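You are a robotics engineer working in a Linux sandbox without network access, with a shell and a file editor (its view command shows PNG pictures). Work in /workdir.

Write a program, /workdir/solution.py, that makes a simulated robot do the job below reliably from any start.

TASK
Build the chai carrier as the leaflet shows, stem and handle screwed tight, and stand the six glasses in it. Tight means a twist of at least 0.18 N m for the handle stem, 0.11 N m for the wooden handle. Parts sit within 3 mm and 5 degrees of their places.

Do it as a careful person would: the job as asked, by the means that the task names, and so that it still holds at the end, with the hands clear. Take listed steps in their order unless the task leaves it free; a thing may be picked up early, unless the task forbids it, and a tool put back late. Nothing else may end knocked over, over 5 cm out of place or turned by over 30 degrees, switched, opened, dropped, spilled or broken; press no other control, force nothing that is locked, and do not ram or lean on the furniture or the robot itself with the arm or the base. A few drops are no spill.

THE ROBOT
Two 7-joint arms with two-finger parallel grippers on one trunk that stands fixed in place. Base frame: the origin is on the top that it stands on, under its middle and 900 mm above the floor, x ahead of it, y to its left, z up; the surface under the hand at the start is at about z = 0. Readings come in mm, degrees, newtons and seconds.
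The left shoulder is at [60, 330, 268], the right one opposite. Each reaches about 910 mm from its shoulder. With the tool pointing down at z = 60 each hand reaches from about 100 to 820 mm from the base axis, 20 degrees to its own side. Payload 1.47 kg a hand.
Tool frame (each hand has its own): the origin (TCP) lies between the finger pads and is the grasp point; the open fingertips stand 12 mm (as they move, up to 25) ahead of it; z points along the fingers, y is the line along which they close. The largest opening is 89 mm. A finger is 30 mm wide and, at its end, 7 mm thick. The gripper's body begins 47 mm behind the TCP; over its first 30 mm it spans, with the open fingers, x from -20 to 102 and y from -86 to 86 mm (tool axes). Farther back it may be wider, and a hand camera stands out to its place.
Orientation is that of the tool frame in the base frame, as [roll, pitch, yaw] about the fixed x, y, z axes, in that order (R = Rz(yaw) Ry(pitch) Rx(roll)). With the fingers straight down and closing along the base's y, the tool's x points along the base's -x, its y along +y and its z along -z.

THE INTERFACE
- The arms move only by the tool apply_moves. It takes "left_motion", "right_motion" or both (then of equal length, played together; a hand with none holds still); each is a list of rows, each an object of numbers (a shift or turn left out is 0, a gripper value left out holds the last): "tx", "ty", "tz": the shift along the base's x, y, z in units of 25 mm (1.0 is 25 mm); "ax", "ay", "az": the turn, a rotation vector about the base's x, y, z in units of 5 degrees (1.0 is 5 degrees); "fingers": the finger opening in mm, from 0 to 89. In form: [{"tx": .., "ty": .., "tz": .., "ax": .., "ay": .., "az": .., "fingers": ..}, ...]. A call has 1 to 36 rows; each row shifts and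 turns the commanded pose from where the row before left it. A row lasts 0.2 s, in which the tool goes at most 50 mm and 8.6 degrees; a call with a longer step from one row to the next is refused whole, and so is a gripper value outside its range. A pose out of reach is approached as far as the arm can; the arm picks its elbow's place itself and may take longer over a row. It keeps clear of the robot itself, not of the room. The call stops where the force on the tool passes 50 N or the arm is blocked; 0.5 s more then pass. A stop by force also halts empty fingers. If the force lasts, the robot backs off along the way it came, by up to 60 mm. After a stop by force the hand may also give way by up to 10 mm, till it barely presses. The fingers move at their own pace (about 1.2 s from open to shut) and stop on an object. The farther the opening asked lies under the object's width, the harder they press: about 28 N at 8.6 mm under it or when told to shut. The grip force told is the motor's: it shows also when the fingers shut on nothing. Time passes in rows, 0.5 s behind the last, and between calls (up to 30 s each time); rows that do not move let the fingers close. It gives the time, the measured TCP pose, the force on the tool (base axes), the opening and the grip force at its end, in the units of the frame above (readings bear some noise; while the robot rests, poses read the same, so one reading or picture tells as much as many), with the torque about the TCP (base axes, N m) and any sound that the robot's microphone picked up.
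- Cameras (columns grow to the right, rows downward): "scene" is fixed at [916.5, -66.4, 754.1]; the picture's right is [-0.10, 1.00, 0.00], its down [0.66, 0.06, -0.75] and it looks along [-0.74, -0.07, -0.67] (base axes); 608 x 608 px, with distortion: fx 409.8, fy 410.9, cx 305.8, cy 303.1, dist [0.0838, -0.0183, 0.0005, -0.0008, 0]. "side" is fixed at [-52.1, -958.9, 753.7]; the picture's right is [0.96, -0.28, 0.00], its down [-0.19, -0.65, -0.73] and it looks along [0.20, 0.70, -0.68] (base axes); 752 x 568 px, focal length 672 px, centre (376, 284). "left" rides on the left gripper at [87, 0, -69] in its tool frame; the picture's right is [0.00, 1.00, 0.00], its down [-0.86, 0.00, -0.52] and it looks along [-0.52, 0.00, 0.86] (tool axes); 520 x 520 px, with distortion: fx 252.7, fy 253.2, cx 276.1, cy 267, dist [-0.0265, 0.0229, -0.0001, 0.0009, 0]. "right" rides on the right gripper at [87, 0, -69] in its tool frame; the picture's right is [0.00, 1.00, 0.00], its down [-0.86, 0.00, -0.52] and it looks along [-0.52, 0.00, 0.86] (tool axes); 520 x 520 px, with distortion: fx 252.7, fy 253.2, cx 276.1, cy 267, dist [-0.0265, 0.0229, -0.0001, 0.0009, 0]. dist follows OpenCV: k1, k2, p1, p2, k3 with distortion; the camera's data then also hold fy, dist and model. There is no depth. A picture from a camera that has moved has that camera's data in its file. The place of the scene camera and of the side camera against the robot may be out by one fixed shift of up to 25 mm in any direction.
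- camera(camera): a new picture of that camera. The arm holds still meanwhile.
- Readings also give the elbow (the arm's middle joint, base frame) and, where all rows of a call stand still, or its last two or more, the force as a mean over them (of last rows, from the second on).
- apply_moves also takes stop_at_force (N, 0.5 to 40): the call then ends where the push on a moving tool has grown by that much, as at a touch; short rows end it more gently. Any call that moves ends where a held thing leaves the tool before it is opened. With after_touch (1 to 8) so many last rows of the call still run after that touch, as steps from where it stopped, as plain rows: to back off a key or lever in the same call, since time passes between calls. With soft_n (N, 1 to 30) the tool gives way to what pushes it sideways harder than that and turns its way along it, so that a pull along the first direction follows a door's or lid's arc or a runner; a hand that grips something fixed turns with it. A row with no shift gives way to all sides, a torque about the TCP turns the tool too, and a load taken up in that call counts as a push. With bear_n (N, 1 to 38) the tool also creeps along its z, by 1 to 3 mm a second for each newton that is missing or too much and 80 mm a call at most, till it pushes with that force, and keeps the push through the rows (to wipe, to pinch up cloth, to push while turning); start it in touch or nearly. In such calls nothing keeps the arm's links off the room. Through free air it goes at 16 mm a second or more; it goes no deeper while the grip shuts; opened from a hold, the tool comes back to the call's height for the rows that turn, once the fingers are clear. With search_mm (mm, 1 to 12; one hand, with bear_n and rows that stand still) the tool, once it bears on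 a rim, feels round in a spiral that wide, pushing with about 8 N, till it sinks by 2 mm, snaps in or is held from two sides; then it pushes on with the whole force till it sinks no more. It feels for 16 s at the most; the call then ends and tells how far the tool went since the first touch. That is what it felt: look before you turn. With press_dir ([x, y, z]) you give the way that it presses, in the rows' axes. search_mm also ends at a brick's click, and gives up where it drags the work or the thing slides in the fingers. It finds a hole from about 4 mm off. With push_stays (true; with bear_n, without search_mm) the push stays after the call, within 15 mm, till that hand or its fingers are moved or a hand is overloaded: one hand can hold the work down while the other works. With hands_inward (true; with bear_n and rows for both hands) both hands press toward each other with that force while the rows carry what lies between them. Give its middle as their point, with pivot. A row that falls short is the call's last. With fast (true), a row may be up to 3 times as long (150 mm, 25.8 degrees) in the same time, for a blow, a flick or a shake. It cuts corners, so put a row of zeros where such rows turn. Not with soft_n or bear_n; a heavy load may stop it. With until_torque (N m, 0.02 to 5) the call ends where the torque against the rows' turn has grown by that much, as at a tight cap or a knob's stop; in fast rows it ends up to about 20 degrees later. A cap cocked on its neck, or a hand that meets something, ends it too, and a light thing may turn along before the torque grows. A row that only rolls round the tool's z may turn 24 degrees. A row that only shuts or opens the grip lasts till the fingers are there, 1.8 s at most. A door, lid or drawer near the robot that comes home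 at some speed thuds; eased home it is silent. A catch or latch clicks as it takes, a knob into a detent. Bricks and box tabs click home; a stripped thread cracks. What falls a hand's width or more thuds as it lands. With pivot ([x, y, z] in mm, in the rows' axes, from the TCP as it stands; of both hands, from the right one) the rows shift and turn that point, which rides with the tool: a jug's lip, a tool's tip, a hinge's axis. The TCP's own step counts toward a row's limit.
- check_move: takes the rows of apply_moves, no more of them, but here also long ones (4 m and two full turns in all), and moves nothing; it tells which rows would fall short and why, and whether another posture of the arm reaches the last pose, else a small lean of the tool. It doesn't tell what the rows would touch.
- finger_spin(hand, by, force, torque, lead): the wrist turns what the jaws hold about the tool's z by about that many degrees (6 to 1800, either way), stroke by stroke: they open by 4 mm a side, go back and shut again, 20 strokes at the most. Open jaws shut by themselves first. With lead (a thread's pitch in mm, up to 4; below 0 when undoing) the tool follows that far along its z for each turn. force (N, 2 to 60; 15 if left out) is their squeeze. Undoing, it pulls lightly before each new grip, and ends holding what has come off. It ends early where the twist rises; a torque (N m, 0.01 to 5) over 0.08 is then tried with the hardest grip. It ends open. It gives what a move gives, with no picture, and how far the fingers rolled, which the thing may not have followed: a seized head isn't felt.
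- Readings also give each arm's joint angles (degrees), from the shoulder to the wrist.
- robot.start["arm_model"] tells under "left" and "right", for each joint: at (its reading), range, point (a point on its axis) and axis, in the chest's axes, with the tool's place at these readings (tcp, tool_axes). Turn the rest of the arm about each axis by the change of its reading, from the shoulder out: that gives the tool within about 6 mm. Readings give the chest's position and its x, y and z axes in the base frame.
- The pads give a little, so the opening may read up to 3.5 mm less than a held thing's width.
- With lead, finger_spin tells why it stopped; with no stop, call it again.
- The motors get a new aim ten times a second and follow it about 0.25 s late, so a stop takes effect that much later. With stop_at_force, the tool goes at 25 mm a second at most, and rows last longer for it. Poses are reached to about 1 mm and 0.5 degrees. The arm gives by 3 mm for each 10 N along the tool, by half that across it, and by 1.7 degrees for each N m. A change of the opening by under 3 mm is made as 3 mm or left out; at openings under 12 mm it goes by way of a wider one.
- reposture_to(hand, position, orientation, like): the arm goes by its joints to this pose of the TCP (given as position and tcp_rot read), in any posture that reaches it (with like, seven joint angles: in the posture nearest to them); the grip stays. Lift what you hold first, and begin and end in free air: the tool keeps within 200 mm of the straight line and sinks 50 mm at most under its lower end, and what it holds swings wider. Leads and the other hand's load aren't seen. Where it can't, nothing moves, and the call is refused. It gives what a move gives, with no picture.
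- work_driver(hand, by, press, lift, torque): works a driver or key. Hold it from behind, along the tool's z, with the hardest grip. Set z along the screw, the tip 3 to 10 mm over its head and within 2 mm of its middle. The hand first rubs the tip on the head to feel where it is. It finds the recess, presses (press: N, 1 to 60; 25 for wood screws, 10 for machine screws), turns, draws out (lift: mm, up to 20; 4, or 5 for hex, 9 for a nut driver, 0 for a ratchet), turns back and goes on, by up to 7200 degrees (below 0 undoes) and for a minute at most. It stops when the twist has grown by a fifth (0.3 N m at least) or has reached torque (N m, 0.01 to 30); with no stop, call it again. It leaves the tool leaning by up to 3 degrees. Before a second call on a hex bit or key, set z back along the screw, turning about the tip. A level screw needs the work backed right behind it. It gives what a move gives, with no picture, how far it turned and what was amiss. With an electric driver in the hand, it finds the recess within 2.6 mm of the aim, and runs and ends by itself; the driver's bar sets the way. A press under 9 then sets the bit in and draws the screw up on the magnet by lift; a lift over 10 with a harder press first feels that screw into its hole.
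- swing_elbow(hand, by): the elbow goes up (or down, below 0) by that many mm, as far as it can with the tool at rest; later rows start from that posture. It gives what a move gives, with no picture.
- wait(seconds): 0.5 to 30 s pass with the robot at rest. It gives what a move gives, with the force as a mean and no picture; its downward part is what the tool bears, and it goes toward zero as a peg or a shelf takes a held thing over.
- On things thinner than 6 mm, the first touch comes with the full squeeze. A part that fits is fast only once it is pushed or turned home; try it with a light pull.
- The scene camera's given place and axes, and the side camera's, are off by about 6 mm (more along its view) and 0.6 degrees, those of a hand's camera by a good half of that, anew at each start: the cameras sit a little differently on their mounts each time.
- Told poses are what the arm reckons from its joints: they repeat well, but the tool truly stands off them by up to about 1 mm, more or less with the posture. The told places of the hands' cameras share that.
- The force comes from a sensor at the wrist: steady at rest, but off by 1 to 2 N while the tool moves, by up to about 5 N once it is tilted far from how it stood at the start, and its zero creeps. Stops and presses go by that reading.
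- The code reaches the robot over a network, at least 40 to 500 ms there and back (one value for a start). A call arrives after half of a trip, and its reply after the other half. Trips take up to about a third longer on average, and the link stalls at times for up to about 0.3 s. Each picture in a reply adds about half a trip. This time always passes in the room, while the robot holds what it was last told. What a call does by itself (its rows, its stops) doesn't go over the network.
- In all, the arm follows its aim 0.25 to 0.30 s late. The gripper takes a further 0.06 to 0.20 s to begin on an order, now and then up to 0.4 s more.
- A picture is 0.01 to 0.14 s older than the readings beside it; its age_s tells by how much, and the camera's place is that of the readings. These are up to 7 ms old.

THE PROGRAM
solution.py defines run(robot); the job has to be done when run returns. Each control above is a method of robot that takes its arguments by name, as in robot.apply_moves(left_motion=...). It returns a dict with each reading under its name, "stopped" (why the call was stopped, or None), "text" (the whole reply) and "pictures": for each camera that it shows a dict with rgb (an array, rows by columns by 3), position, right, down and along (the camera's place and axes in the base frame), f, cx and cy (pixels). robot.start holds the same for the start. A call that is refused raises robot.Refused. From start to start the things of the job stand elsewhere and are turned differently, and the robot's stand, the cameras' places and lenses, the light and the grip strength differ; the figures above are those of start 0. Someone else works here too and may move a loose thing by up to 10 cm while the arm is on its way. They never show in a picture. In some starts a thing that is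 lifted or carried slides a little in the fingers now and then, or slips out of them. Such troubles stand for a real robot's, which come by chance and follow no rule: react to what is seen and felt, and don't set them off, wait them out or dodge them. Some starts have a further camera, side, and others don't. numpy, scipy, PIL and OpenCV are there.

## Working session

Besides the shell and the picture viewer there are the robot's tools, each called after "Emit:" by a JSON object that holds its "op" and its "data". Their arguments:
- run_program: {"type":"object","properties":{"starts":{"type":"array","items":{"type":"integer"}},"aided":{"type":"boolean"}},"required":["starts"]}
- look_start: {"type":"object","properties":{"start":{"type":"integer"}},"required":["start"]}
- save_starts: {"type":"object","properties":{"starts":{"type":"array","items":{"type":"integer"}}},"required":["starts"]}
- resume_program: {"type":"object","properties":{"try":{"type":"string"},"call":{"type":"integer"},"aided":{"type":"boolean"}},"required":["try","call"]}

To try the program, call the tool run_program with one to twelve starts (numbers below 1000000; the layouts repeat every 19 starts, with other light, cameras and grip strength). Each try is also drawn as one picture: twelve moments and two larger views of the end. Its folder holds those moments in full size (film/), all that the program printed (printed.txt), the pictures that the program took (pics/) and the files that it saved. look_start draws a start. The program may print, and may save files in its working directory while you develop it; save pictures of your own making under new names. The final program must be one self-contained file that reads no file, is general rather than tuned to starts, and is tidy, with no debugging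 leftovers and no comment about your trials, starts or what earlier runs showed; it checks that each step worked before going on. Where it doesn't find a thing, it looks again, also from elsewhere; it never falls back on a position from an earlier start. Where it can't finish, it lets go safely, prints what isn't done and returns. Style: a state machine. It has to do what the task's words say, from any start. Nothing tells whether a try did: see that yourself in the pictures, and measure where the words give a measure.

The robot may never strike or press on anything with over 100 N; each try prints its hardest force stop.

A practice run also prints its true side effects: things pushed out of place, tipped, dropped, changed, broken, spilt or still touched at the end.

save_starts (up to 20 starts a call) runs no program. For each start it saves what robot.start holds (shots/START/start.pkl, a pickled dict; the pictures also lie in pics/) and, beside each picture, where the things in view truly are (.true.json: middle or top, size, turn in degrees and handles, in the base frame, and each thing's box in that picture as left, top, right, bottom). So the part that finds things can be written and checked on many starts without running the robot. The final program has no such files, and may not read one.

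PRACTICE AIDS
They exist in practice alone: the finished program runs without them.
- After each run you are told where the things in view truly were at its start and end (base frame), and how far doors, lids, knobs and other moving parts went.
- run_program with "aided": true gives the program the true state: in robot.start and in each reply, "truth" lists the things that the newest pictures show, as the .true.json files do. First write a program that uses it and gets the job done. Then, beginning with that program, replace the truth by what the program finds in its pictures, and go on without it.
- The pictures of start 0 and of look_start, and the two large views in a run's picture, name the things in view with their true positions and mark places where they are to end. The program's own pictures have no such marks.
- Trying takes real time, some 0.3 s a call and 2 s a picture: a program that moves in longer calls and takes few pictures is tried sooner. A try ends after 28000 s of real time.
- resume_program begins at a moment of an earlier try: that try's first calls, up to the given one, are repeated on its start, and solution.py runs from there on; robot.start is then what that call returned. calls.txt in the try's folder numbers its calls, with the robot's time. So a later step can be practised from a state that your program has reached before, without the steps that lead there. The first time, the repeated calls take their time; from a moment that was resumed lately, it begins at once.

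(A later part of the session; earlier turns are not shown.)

```bash
cd /workdir && cat src/i_job.py dev/x_log.py dev/x_oracle.py dev/off.py dev/tr.sh
```

```text
# ---------------------------------------------------------------- the job

class Job:
    """The state machine. Each state does one piece of work and names the next state."""

    MOST_TROUBLES = 14
    MOST_STEPS = 90

    def __init__(self, robot):
        self.world, readings = World(), dict(robot.start)
        self.arms = right, left = [Arm(robot, name, readings, self.world) for name in ('right', 'left')]
        right.other, left.other = left, right
        self.eyes = Eyes(robot, self.world, self.arms)
        self.planner = Planner(self.world, self.arms)
        self.hands = Hands(self.world, self.eyes, self.planner)
        self.troubles = []

    def run(self):
        state = self.survey
        for _ in range(self.MOST_STEPS):
            try:
                state = state()
            except Trouble as trouble:
                self.troubles.append(str(trouble))
                state = self.recover
            if state is None:
                return
            if len(self.troubles) > self.MOST_TROUBLES:
                break
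        self.give_up()

    # Helpers

    def next_step(self):
        kind = self.world.due()
        if kind in TWISTS and self.world.built(kind):
            return self.screw_tight
        return {'pillar': self.fit_pillar, 'rack': self.fit_rack, 'stem': self.start_thread, 'glass': self.stand_glass,
                'handle': self.start_thread, None: self.verify}[kind]

    def view_from(self, arm, choices):
        """A view from the cheapest of the (cost, pose) choices that the arm reaches, as a list of one or none."""
        costs, poses = zip(*choices)
        stations = arm.stations(poses, np.array(costs), arm.bulk(89), [], 0)
        return [self.eyes.look(arm)] if stations and self.hands.hover(arm, stations) else []

    def sweep(self, arm, x):
        """Views of the arm's side of the table from high up."""
        return [view for y in ((380, 170, -40) if arm.shoulder[1] > 0 else (-540, -330, -110))
                for view in self.view_from(arm, [(cost, shift(x, y, 380) @ tool(yaw, lean)) for cost, yaw, lean in
                                                 ((0, 0, 15), (5, 20, 15), (5, -20, 15), (10, 180, 22))])]

    def circle_base(self, arm):
        """Three views of the base with the hand turned all round."""
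        x, y, _ = self.world.one('base').place
        stations = arm.stations([shift(np.clip(x, 250, 330), y, 240) @ tool(yaw) for yaw in range(0, 360, 15)], 0,
                                arm.bulk(89), [], 0)
        self.hands.hover(arm, sorted(stations, key=lambda station: station.cost + .3 * abs(
            station.posture[6] - 120 * np.sign(arm.shoulder[1]))))
        views, step = [self.eyes.look(arm)], min(arm.roll_room(1) / 2, 120)
        for _ in range(2):
            arm.move(*rolled(arm.aim, step), twist=23)
            views.append(self.eyes.look(arm))
        return views

    def fetch(self, kind, seats, **choices):
        """Brings a loose part over one of the seats: the arm and that seat, or None if it had to make room first."""
        base = self.world.one('base')
        parts = sorted(self.world.loose(kind), key=lambda part: (not part.upright, norm(part.place - base.place)))
        if not parts:
            raise Trouble(f'no loose {kind} was found')
        targets = [(0, seat @ spin) for seat in seats for spin in spins(kind)]
        for part in parts:
            if part.upright or kind == 'pillar':
                plan = self.planner.plan(part, [(cost, base.pose @ pose) for cost, pose in targets], **choices)
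                if plan:
                    self.hands.pick(part, plan)
                    return plan.arm, self.hands.carry(plan.arm, targets, base)
        self.hands.set_aside(parts[0])
        return None

    def confirm(self, arm, part):
        """Looks at a part that has just been let go in its seat."""
        views = [self.eyes.look(arm)]
        if not (self.eyes.follow_carrier(views) and self.eyes.shows(views, part)):
            part.seat = None
            raise Trouble(f'the {part.kind} does not show in its seat')

    # States

    def survey(self):
        """Looks the table over with both hands, again from elsewhere if something is missing."""
        views = []
        for x in 330, 230:
            for arm in self.arms[::-1]:
                views += self.sweep(arm, x)
                self.eyes.find_carrier(views)
                if arm not in self.eyes.calibrated and self.world.all('base'):
                    views += self.circle_base(arm)
                    self.eyes.calibrate(arm, views)
            if len(self.eyes.calibrated) == 2 and self.eyes.find_parts(views):
                break
        return self.next_step() if self.world.built('pillar') else self.clear_site

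    def clear_site(self):
        """Sees to it that all corners of the base are in reach."""
        pose, in_way = self.planner.site()
        if in_way:
            self.hands.set_aside(in_way[0], [Thing('base', pose)])
            return self.clear_site
        if not np.allclose(pose, self.world.one('base').pose, atol=.01):
            self.hands.slide_base(pose)
        return self.next_step()

    def fit_pillar(self):
        brought = self.fetch('pillar', self.world.open_seats('pillar'))
        if brought:
            arm, seat = brought
            pillar = arm.load
            self.hands.push_home(arm, self.hands.insert(arm, self.world.one('base').pose @ seat, 10), seat)
            self.confirm(arm, pillar)
        return self.next_step()

    def fit_rack(self):
        brought = self.fetch('rack', self.world.open_seats('rack'))
        if brought:
            arm, seat = brought
            rack = arm.load
            over_stud = self.hands.insert(arm, self.world.one('base').pose @ seat, 22)
            self.hands.push_home(arm, self.hands.insert(arm, over_stud, 10, TURNED_ABOUT), seat)
            self.confirm(arm, rack)
        return self.next_step()

    def start_thread(self):
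        """Sets the stem or the handle on its stud."""
        kind = self.world.due()
        brought = self.fetch(kind, self.world.open_seats(kind), leans=(0,))
        if brought:
            arm, seat = brought
            pose = self.hands.insert(arm, self.world.one('base').pose @ seat, 16 if kind == 'stem' else 12)
            arm.glide(pose @ inverse(arm.hold), pace=1, stop_at_force=4)
            arm.load.seat = seat
            self.world.move(arm.load, pose)
            if norm(arm.hold[:2, 2]) > .03 or norm(arm.hold[:2, 3]) > 2.5:
                self.hands.release(arm, shift(z=5) @ pose, seat)
        return self.next_step()

    def screw_tight(self):
        part = self.world.one(self.world.due())
        arm = next((arm for arm in self.arms if arm.load is part), None)
        if arm is None:
            plan = self.planner.plan(part, [(0, part.pose @ spin) for spin in spins(part.kind)], leans=(0,))
            if not plan:
                raise Trouble(f'no grip turns the {part.kind}')
            self.hands.grasp(part, plan)
            arm = plan.arm
        try:
            self.hands.screw(arm)
        finally:
            self.hands.release(arm, part.pose, part.seat)
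        return self.next_step()

    def stand_glass(self):
        seats = self.world.open_seats('glass')
        middle = [seat for seat in seats if seat[0, 3] == 0]
        brought = self.fetch('glass', middle or seats)
        if brought:
            arm, seat = brought
            glass = arm.load
            self.hands.set_down(arm, self.world.one('base').pose @ seat, seat)
            self.confirm(arm, glass)
        return self.next_step()

    def verify(self):
        """Takes the hands away from the finished carrier."""
        for arm in self.arms:
            arm.travel(arm.PARK)
        print('The chai carrier is built and the six glasses stand in it.')

    def recover(self):
        """Frees and raises the hands after a trouble."""
        for arm in self.arms:
            if arm.load and arm.holds() and arm.load.seat is None:
                self.hands.put_back(arm)
            arm.load = None
            if arm.aim[2, 3] < 200:
                arm.move(min(arm.opening + 10, 89), shift(z=24) @ arm.aim, pace=8)
                arm.move(arm.raised(240))
        return self.survey

    def give_up(self):
        """Lets go of what the hands hold, on whatever is below, and tells what is left."""
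        for arm in self.arms:
            try:
                if arm.load:
                    arm.glide(arm.raised(10), pace=5, stop_at_force=4)
                    arm.glide(arm.grip.opening)
                    arm.load = None
                arm.glide(arm.raised(max(arm.aim[2, 3], 250)), pace=15)
            except Trouble as trouble:
                self.troubles.append(str(trouble))
        left = [f'{kind} ({len(self.world.open_seats(kind))})' for kind in SEATS if self.world.open_seats(kind)]
        left += [f'tightening the {kind}' for kind in TWISTS if not any(part.tight for part in self.world.built(kind))]
        print('Not done:', ', '.join(left) or 'parking the arms')
        print('Last troubles:', '; '.join(self.troubles[-3:]))


def run(robot):
    Job(robot).run()
# ---- development logging (never in the final file)
import pickle, time, traceback
np.set_printoptions(precision=1,suppress=True,linewidth=200)
KINDS={'carrier base':'base','glass rack':'rack','brass pillar':'pillar','chai glass':'glass','handle stem':'stem','wooden handle':'handle'}
LOG=open('log.txt','w',buffering=1); J=[None]; N=[0]; TRUTH=[[]]; SEEN={}; T0=time.time()
def log(*a): print('%6.1f'%J[0].arms[0].readings['clock'],*a,file=LOG)
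def desc(x):
    if isinstance(x,Thing): return f'{x.kind}{x.middle.round(0)}'
    if isinstance(x,Arm): return x.name
    if isinstance(x,Plan): return f'plan({x.cost:.0f},{x.arm.name},g{x.grip.cost:.0f})'
    if isinstance(x,np.ndarray) and x.shape==(4,4): return f'{x[:3,3]}'
    if isinstance(x,(str,int,float,bool,np.floating,np.bool_)) or x is None: return str(round(x,1) if isinstance(x,float) else x)
    return ''
def trace(cls,name,after=None,before=True):
    f=getattr(cls,name)
    def g(s,*a,**k):
        if before: log(name,*[desc(x) for x in a])
        try: r=f(s,*a,**k)
        except Trouble as t:
            if not getattr(t,'told',0): t.told=1; log('TROUBLE in',name,':',t)
            raise
        if after: after(s,r,*a)
        return r
    setattr(cls,name,g)
for n in 'survey clear_site fit_pillar fit_rack start_thread screw_tight stand_glass verify recover give_up'.split(): trace(Job,n)
for n in 'put_back set_aside slide_base'.split(): trace(Hands,n)
def true_of(kind,c):
    ts=[t for t in TRUTH[0] if KINDS[t['name']]==kind]
    return min(ts,key=lambda t:norm(t['centre']-c)) if ts else None
def cmp(thing,pose=None):
    th=Thing(thing.kind,thing.pose if pose is None else pose); t=true_of(th.kind,th.middle)
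    return '' if not t else f"true-est {t['centre']-th.middle} yaw {t['yaw']} est {heading(th.pose[:,0]):.1f} tilt {t['tilt']}"
trace(Hands,'grasp',lambda s,r,thing,plan: log('  grasped w',plan.arm.opening,'hold',plan.arm.hold[:3,3],'F',plan.arm.read('wrist_force'),'q',plan.arm.posture))
trace(Hands,'insert',lambda s,r,arm,pose,*a: log('  inserted off',(r-pose)[:2,3],'F',arm.read('wrist_force'),'T',arm.readings[arm.name+'_torque']),False)
trace(Hands,'lower',lambda s,r,arm,pose: log('  lowered %.1f'%r,(arm.pose@arm.hold-pose)[:2,3],'F',arm.read('wrist_force')),False)
trace(Eyes,'follow',lambda s,r,views,thing,*a: log('  follow',desc(thing),'LOST' if r is None else ('moved %s '%(r-thing.pose)[:2,3]+cmp(thing,r)),'score %.2f seen %.2f'%LAST[0][1:]),False)
trace(Eyes,'shows',lambda s,r,views,thing: (r or len(views)==1) and log('  shows',desc(thing),r,'score %.2f'%LAST[0].score,(LAST[0].pose-thing.pose)[:3,3],cmp(thing)),False)
def _insp(s,r,view):
    a=view.arm; th=Thing(a.load.kind,a.pose@a.hold); t=true_of(th.kind,th.middle)
    d=None if not t else (t['centre']-th.middle)@a.pose[:3,:3]
    log('  inspect','SHIFTED' if r else '',a.hold[:3,3],'w',a.opening,'true-est(tool)',d,'tilt',t and t['tilt'],'MISSED' if t and norm(d)>3.5 else '')
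trace(Eyes,'inspect',_insp,False)
trace(Eyes,'newcomers',lambda s,r,*a: r and log('  NEWCOMER',desc(s.world.things[-1]),cmp(s.world.things[-1])),False)
trace(Eyes,'find_parts',lambda s,r,*a: log('  parts',r,*[desc(t)+'*'*(t.seat is not None)+'_'*(not t.upright) for t in s.world.things if t.kind in COUNTS]),False)
LAST=[Sighting(np.eye(4),0,0)]; _fit=fit
def fit(*a,**k): LAST[0]=_fit(*a,**k); return LAST[0]
def _look(s,arm):
    r=s.robot.camera(camera=arm.name); d=dict(r['pictures'][arm.name]); TRUTH[0]=[t for t in r.get('truth') or [] if t['name'] in KINDS]
    tag=[f.name for f in traceback.extract_stack() if f.name in('sweep','circle_base','grasp','carry','insert','confirm','verify')][-1]
    d.update(truth=r.get('truth'),tool=arm.pose,w=arm.opening,arm=arm.name,load=arm.load and arm.load.kind,hold=arm.hold,mount=arm.mount,
             world=[(t.kind,t.pose,t.seat) for t in s.world.things],clock=arm.readings['clock'])
    pickle.dump(d,open(f'p{N[0]:03d}_{tag}.pkl','wb'))
    if tag not in('sweep','circle_base'): log('  picture',N[0],tag)
    N[0]+=1; return View(r['pictures'][arm.name],arm)
Eyes.look=_look
_call=Arm.call; CALLS=open('moves.txt','w',buffering=1)
def _c(s,control,**k):
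    try: r=_call(s,control,**k)
    except Refusal as t: log('  REFUSED',t,s.name,s.posture,'->',np.array(k.get('like',[])),'other',s.other.posture); raise
    R=s.readings; snd=[l for l in R['text'].split('\n') if 'sound' in l or 'heard' in l]
    print('%6.1f'%R['clock'],control,s.name,len(k.get(s.name+'_motion',[])),{x:k[x] for x in k if x in('stop_at_force','until_torque')},s.pose[:3,3],'w',s.opening,'F',s.read('wrist_force'),'T',R[s.name+'_torque'],'q',s.posture,(r or '')[:70],snd or '',file=CALLS)
    if snd or r and not(set(k)&{'stop_at_force','until_torque'}) or r and 'left the' in r: log('  EVENT',control,r,snd,s.pose[:3,3])
    return r
Arm.call=_c
_screw=Hands.screw
def _s(s,arm):
    p=arm.load; y=heading(p.seat[:,0])
    try: _screw(s,arm)
    finally: log('  screwed',p.kind,'turned %.0f'%p.turned,'yaw %.0f -> %.0f'%(y,heading(p.seat[:,0])),'T',arm.readings[arm.name+'_torque'],'z',arm.pose[2,3])
Hands.screw=_s
def run(robot):
    j=J[0]=Job(robot)
    try: j.run()
    finally: log('END troubles',len(j.troubles),'real %.0f cpu %.0f'%(time.time()-T0,time.process_time())); print('troubles',len(j.troubles))
Job.MOST_TROUBLES=4
_next=Job.next_step
def _n(s):
    if s.arms[0].readings['clock']>1500: s.troubles+=['dev time limit']*9
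    return _next(s)
Job.next_step=_n
# ---- development only: the truth overrules the untested checks, and says so
HALF={'base':39,'rack':3,'pillar':30,'glass':42.5,'handle':16,'stem':45}
_inspect=Eyes.inspect
def _oi(s,view):
    a=view.arm; old=a.hold; r=_inspect(s,view)
    th=Thing(a.load.kind,a.pose@a.hold); t=true_of(th.kind,th.middle)
    if t and norm(t['centre']-th.middle)>3.5:
        a.hold=old; th=Thing(a.load.kind,a.pose@a.hold); d=t['centre']-th.middle; r=bool(norm(d)>3.5)
        if r: a.hold=inverse(a.pose)@shift(*d)@th.pose
        log('  ORACLE inspect',r,d)
    return r
Eyes.inspect=_oi
_shows=Eyes.shows
def _os(s,views,thing):
    r=_shows(s,views,thing)
    if len(views)==1:
        t=true_of(thing.kind,thing.middle); good=bool(t and norm(t['centre']-thing.middle)<6)
        if good!=r: log('  ORACLE shows',good); r=good
    return r
Eyes.shows=_os
_new=Eyes.newcomers
def _on(s,view,place):
    n=len(s.world.things); r=_new(s,view,place)
    for g in s.world.things[n:]:
        t=true_of('glass',g.middle)
        if not t or norm(t['centre']-g.middle)>15: log('  ORACLE no newcomer'); s.world.things.remove(g)
    return len(s.world.things)>n
Eyes.newcomers=_on
# offline harness: loads the source parts and makes views from saved pictures
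import glob,pickle,time,sys,os
exec(''.join(open(f).read() for f in sorted(glob.glob('/workdir/src/*.py'))))
np.set_printoptions(precision=1,suppress=True,linewidth=190)
KINDS={'carrier base':'base','glass rack':'rack','brass pillar':'pillar','chai glass':'glass','handle stem':'stem','wooden handle':'handle'}
HALF={'base':39,'rack':3,'pillar':30,'glass':42.5,'handle':16,'stem':45}
def true_pose(t):
    k=KINDS[t['name']]; c=np.array(t['centre'],float)
    if t['tilt']>60 and k in('stem','pillar','glass'): return lying(k,c,t['yaw'])
    return shift(*c)@turn(z=t['yaw'])@shift(z=-HALF[k])
class FakeArm:
    def __init__(s,n): s.name=n; s.mount=np.eye(4); s.load=None
def mkview(p,arms):
    a=arms[p['arm']]; a.pose=p['tool']; a.opening=p['w']; a.load=p['load'] and Thing(p['load'],np.eye(4)); a.hold=p['hold']
    v=View(p,a); v.p=p; v.truth=[Thing(KINDS[t['name']],true_pose(t)) for t in p['truth'] or [] if t['name'] in KINDS]; return v
def load(d,pat='p*.pkl'):
    out=[]
    for f in sorted(glob.glob(d+'/'+pat)):
        p=pickle.load(open(f,'rb')); p['tag']=os.path.basename(f)[5:-4]; p['file']=f; out.append(p)
    return out
def draw(v,things,img=None,s=2,held=False,col=(255,0,255)):
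    im=cv2.resize(v.p['rgb'] if img is None else np.dstack([(img*255).astype(np.uint8)]*3),None,fx=s,fy=s,interpolation=cv2.INTER_CUBIC)
    for t in things:
        for q in v.edges(t,0,held)[1]:
            x,y=np.round((q+.5)*s-.5).astype(int); im[y:y+1+(s>2),x:x+1+(s>2)]=col
    return im
def save(ims,n=3,f='/tmp/m.png'):
    ims=list(ims)
    while len(ims)%n: ims.append(np.zeros_like(ims[0]))
    cv2.imwrite(f,np.vstack([np.hstack(ims[i:i+n]) for i in range(0,len(ims),n)])[:,:,::-1])
class Stub: pass
def rebuild(f,start=None):
    """World, arms and planner as they were at a logged picture."""
    p=pickle.load(open(glob.glob('/workdir/runs/'+f+'*.pkl')[0],'rb')); w=World()
    for k,pose,seat in p['world']:
        t=Thing(k,pose); t.seat=seat; t.tight=True; w.things.append(t)
    w.edge=max(t.place[0] for t in w.all('board'))+25
    return (w,)+stubs(w)+(p,)
def stubs(w,s=0):
    r=Stub(); r.start=pickle.load(open(f'/workdir/shots/{s}/start.pkl','rb')); rd=dict(r.start)
    arms=[Arm(r,n,rd,w) for n in('right','left')]; arms[0].other,arms[1].other=arms[1],arms[0]
    for a in arms: rd[a.name+'_joint angles']=a.PARK
    return arms,Planner(w,arms)
#!/bin/bash
# tr.sh RUN: the events of each start
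for d in $(ls -d /workdir/runs/$1_* | sort -V); do echo "== $(basename $d)"; grep "TROUBLE\|NEWCOMER\|EVENT\|END\|ORACLE\|SHIFTED\|MISSED\|screwed\|set_aside\|slide_base\|put_back\|parts False" $d/log.txt | cut -c1-${2:-150}; echo "   refusals: $(grep -c REFUSED $d/log.txt)"; done
```

View /workdir/start0/pics/000_scene.png

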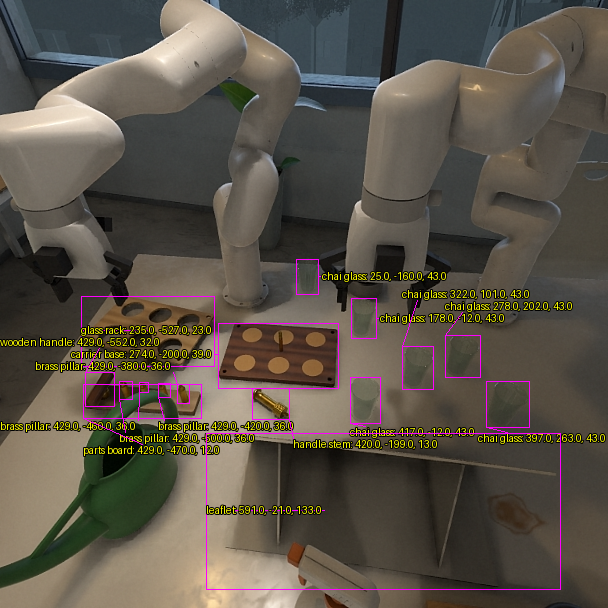

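```bash
cd /workdir && dev/tr.sh 023 170 | cut -c1-170 | head -150; cat tools_truth.py; cat dev/feas.py
```

```text
== 023_start0
 233.9 TROUBLE in insert : the rack does not go in
 233.9 put_back right
 237.1 TROUBLE in put_back : the right hand cannot get there
 237.1 put_back right
 238.9 TROUBLE in put_back : the right hand cannot get there
 238.9 put_back right
 240.8 TROUBLE in put_back : the right hand cannot get there
 240.8 put_back right
 242.7 TROUBLE in put_back : the right hand cannot get there
 252.9 END troubles 5 real 352 cpu 15
   refusals: 0
== 023_start1
  54.1 slide_base [217.5 -35.    0. ]
 179.2   inspect SHIFTED [-0.4  0.  41.3] w 14.1 true-est(tool) [-1.3 -0.8  6.7] tilt 0 MISSED
 179.2   ORACLE inspect False [-1.3  0.8  0.3]
 210.3   inspect  [ 44.1 -39.   13.1] w 31.9 true-est(tool) [-1.2  1.5 13.7] tilt 13 MISSED
 210.3   ORACLE inspect True [  1.5  -1.3 -13.6]
 225.8 set_aside stem[110. 147.  13.]
 351.2   screwed stem turned 1457 yaw -105 -> -122 T [-0.03, -0.03, 0.28] z 131.3
 407.1   ORACLE shows True
 472.6   ORACLE shows True
 530.0   ORACLE shows True
 530.0 set_aside handle[ 430. -353.   32.]
 565.9   inspect SHIFTED [-0.2  0.  26.8] w 23.9 true-est(tool) [ 2.1 -0.1  4.5] tilt 1 MISSED
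 565.9   ORACLE inspect False [-0.1  2.1 -0.5]
 592.6 TROUBLE in start_thread : the carrier is not where it was
 592.6 put_back right
 598.0   inspect  [ 0.5  0.  30.1] w 23.9 true-est(tool) [4.1 0.4 0.4] tilt 0 MISSED
 598.0   ORACLE inspect True [ 0.5  4.1 -0.4]
 600.8   inspect SHIFTED [ 4.6  0.5 20.5] w 23.9 true-est(tool) [ 0.2 -0.  10. ] tilt 0 MISSED
 600.8   ORACLE inspect False [-0.   0.2 -0. ]
 677.8 TROUBLE in start_thread : the carrier is not where it was
 677.8 put_back right
 683.3   inspect  [-0.2  0.  30.7] w 23.9 true-est(tool) [ 3.7  0.3 -0.5] tilt 0 MISSED
 683.3   ORACLE inspect True [0.2 3.7 0.5]
 686.0   inspect SHIFTED [ 3.5  0.3 21.2] w 23.9 true-est(tool) [ 0.  -0.   9.6] tilt 0 MISSED
 686.0   ORACLE inspect False [-0.   0.  -0.6]
 762.5 TROUBLE in start_thread : the carrier is not where it was
 762.5 put_back right
 768.0   inspect  [ 0.2  0.  30.3] w 23.9 true-est(tool) [ 3.6  0.8 -0.4] tilt 1 MISSED
 768.0   ORACLE inspect True [0.7 3.6 0.4]
 770.7   inspect SHIFTED [ 3.9  0.8 20.9] w 23.9 true-est(tool) [-0.2 -0.2  8.9] tilt 1 MISSED
 770.7   ORACLE inspect False [-0.2 -0.1  0.1]
 839.7 TROUBLE in grasp : the fingers have no proper grip on the handle
 912.0 TROUBLE in start_thread : the carrier is not where it was
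 919.1 END troubles 5 real 1336 cpu 40
   refusals: 0
== 023_start2
  77.9 slide_base [ 224.7 -262.8   -0. ]
 134.4   inspect SHIFTED [-0.1  0.1 66.4] w 13.6 true-est(tool) [ -1.5   0.2 -17.7] tilt 0 MISSED
 134.4   ORACLE inspect False [-0.3  1.5 -0.3]
 165.3   inspect SHIFTED [ 0.2 -0.  66.3] w 14.0 true-est(tool) [ -1.1  -0.2 -17.8] tilt 0 MISSED
 165.3   ORACLE inspect False [-0.6  0.9 -0.2]
 176.8 set_aside pillar[ 388. -462.    7.]
 210.5 set_aside pillar[ 388. -462.    7.]
 241.8 set_aside pillar[ 388. -462.    7.]
 250.4 TROUBLE in grasp : the arm fell short
 307.6   parts False base[ 225. -250.   39.] pillar[ 296. -132.   36.]* pillar[ 152. -132.   36.]* pillar[ 297. -368.   36.]* rack[ 134. -551.   23.] handle[ 380. -603.  
 359.0   parts False base[ 224. -250.   39.] pillar[ 296. -132.   36.]* pillar[ 152. -132.   36.]* pillar[ 297. -368.   36.]* rack[ 134. -551.   23.] handle[ 381. -603.  
 397.5 TROUBLE in fit_pillar : the right hand cannot get there
 397.5 put_back right
 463.4   parts False base[ 224. -250.   39.] pillar[ 296. -132.   36.]* pillar[ 152. -132.   36.]* pillar[ 297. -368.   36.]* rack[ 134. -551.   23.] handle[ 380. -604.  
 514.8   parts False base[ 224. -250.   39.] pillar[ 296. -132.   36.]* pillar[ 152. -132.   36.]* pillar[ 297. -368.   36.]* rack[ 134. -551.   23.] handle[ 380. -604.  
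 555.1 TROUBLE in fit_pillar : the right hand cannot get there
 555.1 put_back right
 569.4 TROUBLE in put_back : the arm fell short
 569.4 put_back right
 572.6 TROUBLE in put_back : the arm fell short
 584.8 END troubles 5 real 695 cpu 38
   refusals: 10
== 023_start3
 208.0 set_aside stem[114. -68.  13.]
 259.9 set_aside stem[ 275. -210.   13.]
 385.9   screwed stem turned 1454 yaw 150 -> 136 T [-0.01, 0.05, 0.3] z 133.0
 415.8   ORACLE shows True
 443.1   ORACLE shows True
 467.8   ORACLE shows True
 493.2   ORACLE shows True
 519.5 TROUBLE in stand_glass : the glass does not show in its seat
 587.2 TROUBLE in stand_glass : the carrier is not where it was
 587.2 put_back left
 655.4 TROUBLE in grasp : the fingers have no proper grip on the glass
 719.5 TROUBLE in stand_glass : the carrier is not where it was
 719.5 put_back left
 797.9 TROUBLE in stand_glass : the carrier is not where it was
 810.4 END troubles 5 real 1196 cpu 52
   refusals: 0
== 023_start4
 182.7   ORACLE shows True
 214.4 set_aside stem[394. -99.  13.]
 248.0 set_aside stem[410. -90.  13.]
 368.1   screwed stem turned 1456 yaw 150 -> 134 T [0.02, -0.03, 0.28] z 132.6
 395.8   ORACLE shows True
 449.4   ORACLE shows True
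 509.7   ORACLE shows True
 541.5 set_aside handle[ 430. -451.   32.]
 572.0   inspect SHIFTED [-0.1 -0.  23.6] w 24.0 true-est(tool) [0.9 0.8 6.5] tilt 1 MISSED
 572.0   ORACLE inspect False [1.2 0.4 0.5]
 596.2 TROUBLE in start_thread : the carrier is not where it was
 596.2 put_back right
 671.6 TROUBLE in start_thread : the carrier is not where it was
 671.6 put_back right
 748.0 TROUBLE in start_thread : the carrier is not where it was
 748.0 put_back right
 826.6 TROUBLE in start_thread : the carrier is not where it was
 826.6 put_back right
 905.3 TROUBLE in start_thread : the carrier is not where it was
 912.1 END troubles 5 real 1300 cpu 44
   refusals: 0
== 023_start5
 220.9 set_aside stem[242. 225.  13.]
 251.7 set_aside stem[380. 105.  13.]
 376.3   screwed stem turned 1451 yaw 60 -> 49 T [-0.06, 0.05, 0.29] z 131.9
 395.2   inspect  [-0.4  0.  76.3] w 55.7 true-est(tool) [-1.4  3.2  0.8] tilt 4 MISSED
 395.2   ORACLE inspect True [ 2.4 -2.5 -0.8]
 406.7   ORACLE shows True
 466.8   ORACLE shows True
 556.5 set_aside handle[ 429. -351.   32.]
 585.4   inspect SHIFTED [12.1 -0.  44.8] w 24.0 true-est(tool) [ -0.1  -0.2 -15.3] tilt 0 MISSED
 585.4   ORACLE inspect True [ 1.7  3.4 -1.2]
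 614.0 TROUBLE in start_thread : the carrier is not where it was
 614.0 put_back right
 618.7   inspect  [-0.5  0.  29.6] w 24.0 true-est(tool) [1.8 0.8 4.3] tilt 2 MISSED
 618.7   ORACLE inspect True [ 1.6  1.2 -4.3]
 621.2   inspect SHIFTED [ 1.3  0.8 28.9] w 24.0 true-est(tool) [-0.3 -0.3  5.9] tilt 1 MISSED
 621.2   ORACLE inspect False [-0.4 -0.1 -0.9]
 698.0 TROUBLE in start_thread : the carrier is not where it was
 698.0 put_back right
 778.7 TROUBLE in start_thread : the carrier is not where it was
 778.7 put_back right
 861.1 TROUBLE in start_thread : the carrier is not where it was
 861.1 put_back right
 942.8 TROUBLE in start_thread : the carrier is not where it was
 949.8 END troubles 5 real 1349 cpu 46
   refusals: 0
== 023_start6
 157.3   ORACLE shows True
 187.2   ORACLE shows True
 221.1 set_aside stem[425. 322.  13.]
 252.4 set_aside stem[425. 322.  13.]
 283.8 set_aside stem[410. 210.  13.]
 310.3 set_aside stem[410. 210.  13.]
 367.3   inspect SHIFTED [ 0.4  0.  84.4] w 24.9 true-est(tool) [-0.8  0.3  0.1] tilt 0 
 438.6   screwed stem turned 1447 yaw 30 -> 23 T [-0.07, -0.16, 0.29] z 145.3
 549.8   ORACLE shows True
 591.2   inspect  [ 0.6  0.  76.5] w 56.8 true-est(tool) [-3.5  0.7  0.7] tilt 0 MISSED
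 591.2   ORACLE inspect True [-1.4  3.2 -0.7]
 607.0 set_aside handle[ 427. -453.   32.]
 607.0 TROUBLE in set_aside : no grip moves the handle
import json,glob,pickle,os
def truth(s):
    out={}
    for f in sorted(glob.glob(f'shots/{s}/pics/*.true.json')):
        for t in json.load(open(f))['things']:
            key=(t['name'],tuple(t['centre']))
            out.setdefault(key,dict(t,cams=[]))['cams'].append(f.split('_')[-1].split('.')[0])
    return sorted(out.values(),key=lambda t:t['name'])
if __name__=='__main__':
  for s in range(19):
    d=pickle.load(open(f'shots/{s}/start.pkl','rb'))
    print('==',s,list(d['pictures']),d['left_position'],d['left_tcp_rot'],d['right_position'],d['right_tcp_rot'],d['chest position'], d['pictures']['scene']['position'])
    for t in truth(s):
        print('  ',t['name'][:13].ljust(13),[int(x) for x in t['centre']],[int(x) for x in t.get('size',[])],t.get('yaw'),t.get('tilt'),''.join(c[:2]+' ' for c in t['cams']))
import sys,pickle,time; sys.path.insert(0,'/workdir')
exec(''.join(open(f'/workdir/src/{n}.py').read() for n in['a_head','b_things','c_body','d_arm','f_plan']))
from tools_truth import truth
np.set_printoptions(precision=0,suppress=True,linewidth=170)
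def world_of(T):
    w=World()
    for t in T:
        c=np.array(t['centre'],float); n=t['name']; y=t.get('yaw',0)
        k={'carrier base':'base','glass rack':'rack','brass pillar':'pillar','chai glass':'glass','handle stem':'stem','wooden handle':'handle'}.get(n)
        if not k: continue
        if k=='stem': P=lying(c,y)@shift(z=-45)
        else: P=shift(*c)@turn(z=y)@shift(z=-{'base':39,'rack':3,'pillar':30,'glass':43,'handle':16}[k])
        w.things.append(Thing(k,P))
        if k=='rack': w.things.append(Thing('rest',P@shift(z=-20)))
        if k in('pillar','handle'): w.things.append(Thing('board',shift(c[0],c[1])@turn(z=90))); w.edge=c[0]+25
    return w
class R: pass
def desc(p):
    if p is None: return 'NONE'
    l=np.degrees(np.arctan2(-p.grip.pose[0,2],-p.grip.pose[2,2]))
    return f'{p.arm.name[0]} cost {p.cost:.0f} lean {l:.0f} at {p.grip.pose[:2,3]} pick {p.picks[0].cost:.0f} {p.picks[0].posture}'
if __name__=='__main__':
  for s in map(int,sys.argv[1:]):
    r=R(); r.start=pickle.load(open(f'shots/{s}/start.pkl','rb')); rd=dict(r.start); w=world_of(truth(s))
    arms=[Arm(r,n,rd,w) for n in('right','left')]; arms[0].other,arms[1].other=arms[1],arms[0]
    for a in arms: rd[a.name+'_joint angles']=a.PARK
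    P=Planner(w,arms); t0=time.time(); base=w.one('base')
    site,way=P.site(); print('==',s,'site',(site-base.pose)[:2,3],round(heading(site[:,0])-heading(base.pose[:,0])),[(t.kind,t.place) for t in way],round(time.time()-t0,1))
    w.move(base,site)
    def tg(t,seat): return [(0,base.pose@seat@sp) for sp in spins(t.kind)]
    def do(t,seat,T=None,**k):
        p=P.plan(t,T or tg(t,seat),**k); pl=p and P.places(p.arm,t,p.grip,T or tg(t,seat))[0]
        if not p or p.cost>float(__import__('os').environ.get('C',75)): print('  ',t.kind,t.place,desc(p),p and f'place {pl.cost:.0f} {pl.posture}')
        if seat is not None: t.seat=seat; t.pose=base.pose@seat
        elif p: t.pose=pl.pose@inverse(p.grip.pose)
    for t,c in zip(w.all('pillar'),CORNERS): do(t,shift(*c-10*UP))
    do(w.one('rack'),shift(z=56))
    st=w.one('stem'); do(st,None,[(c,shift(*p)@sp) for c,p in P.spots(st) for sp in spins('stem')[::2]])
    if st.upright: do(st,shift(z=62),leans=(0,))
    st.seat=shift(z=62); st.pose=base.pose@st.seat
    for t,c in zip(w.all('glass'),PADS): do(t,shift(*c))
    do(w.one('handle'),shift(z=140),leans=(0,))
    print('   time',round(time.time()-t0,1))
```

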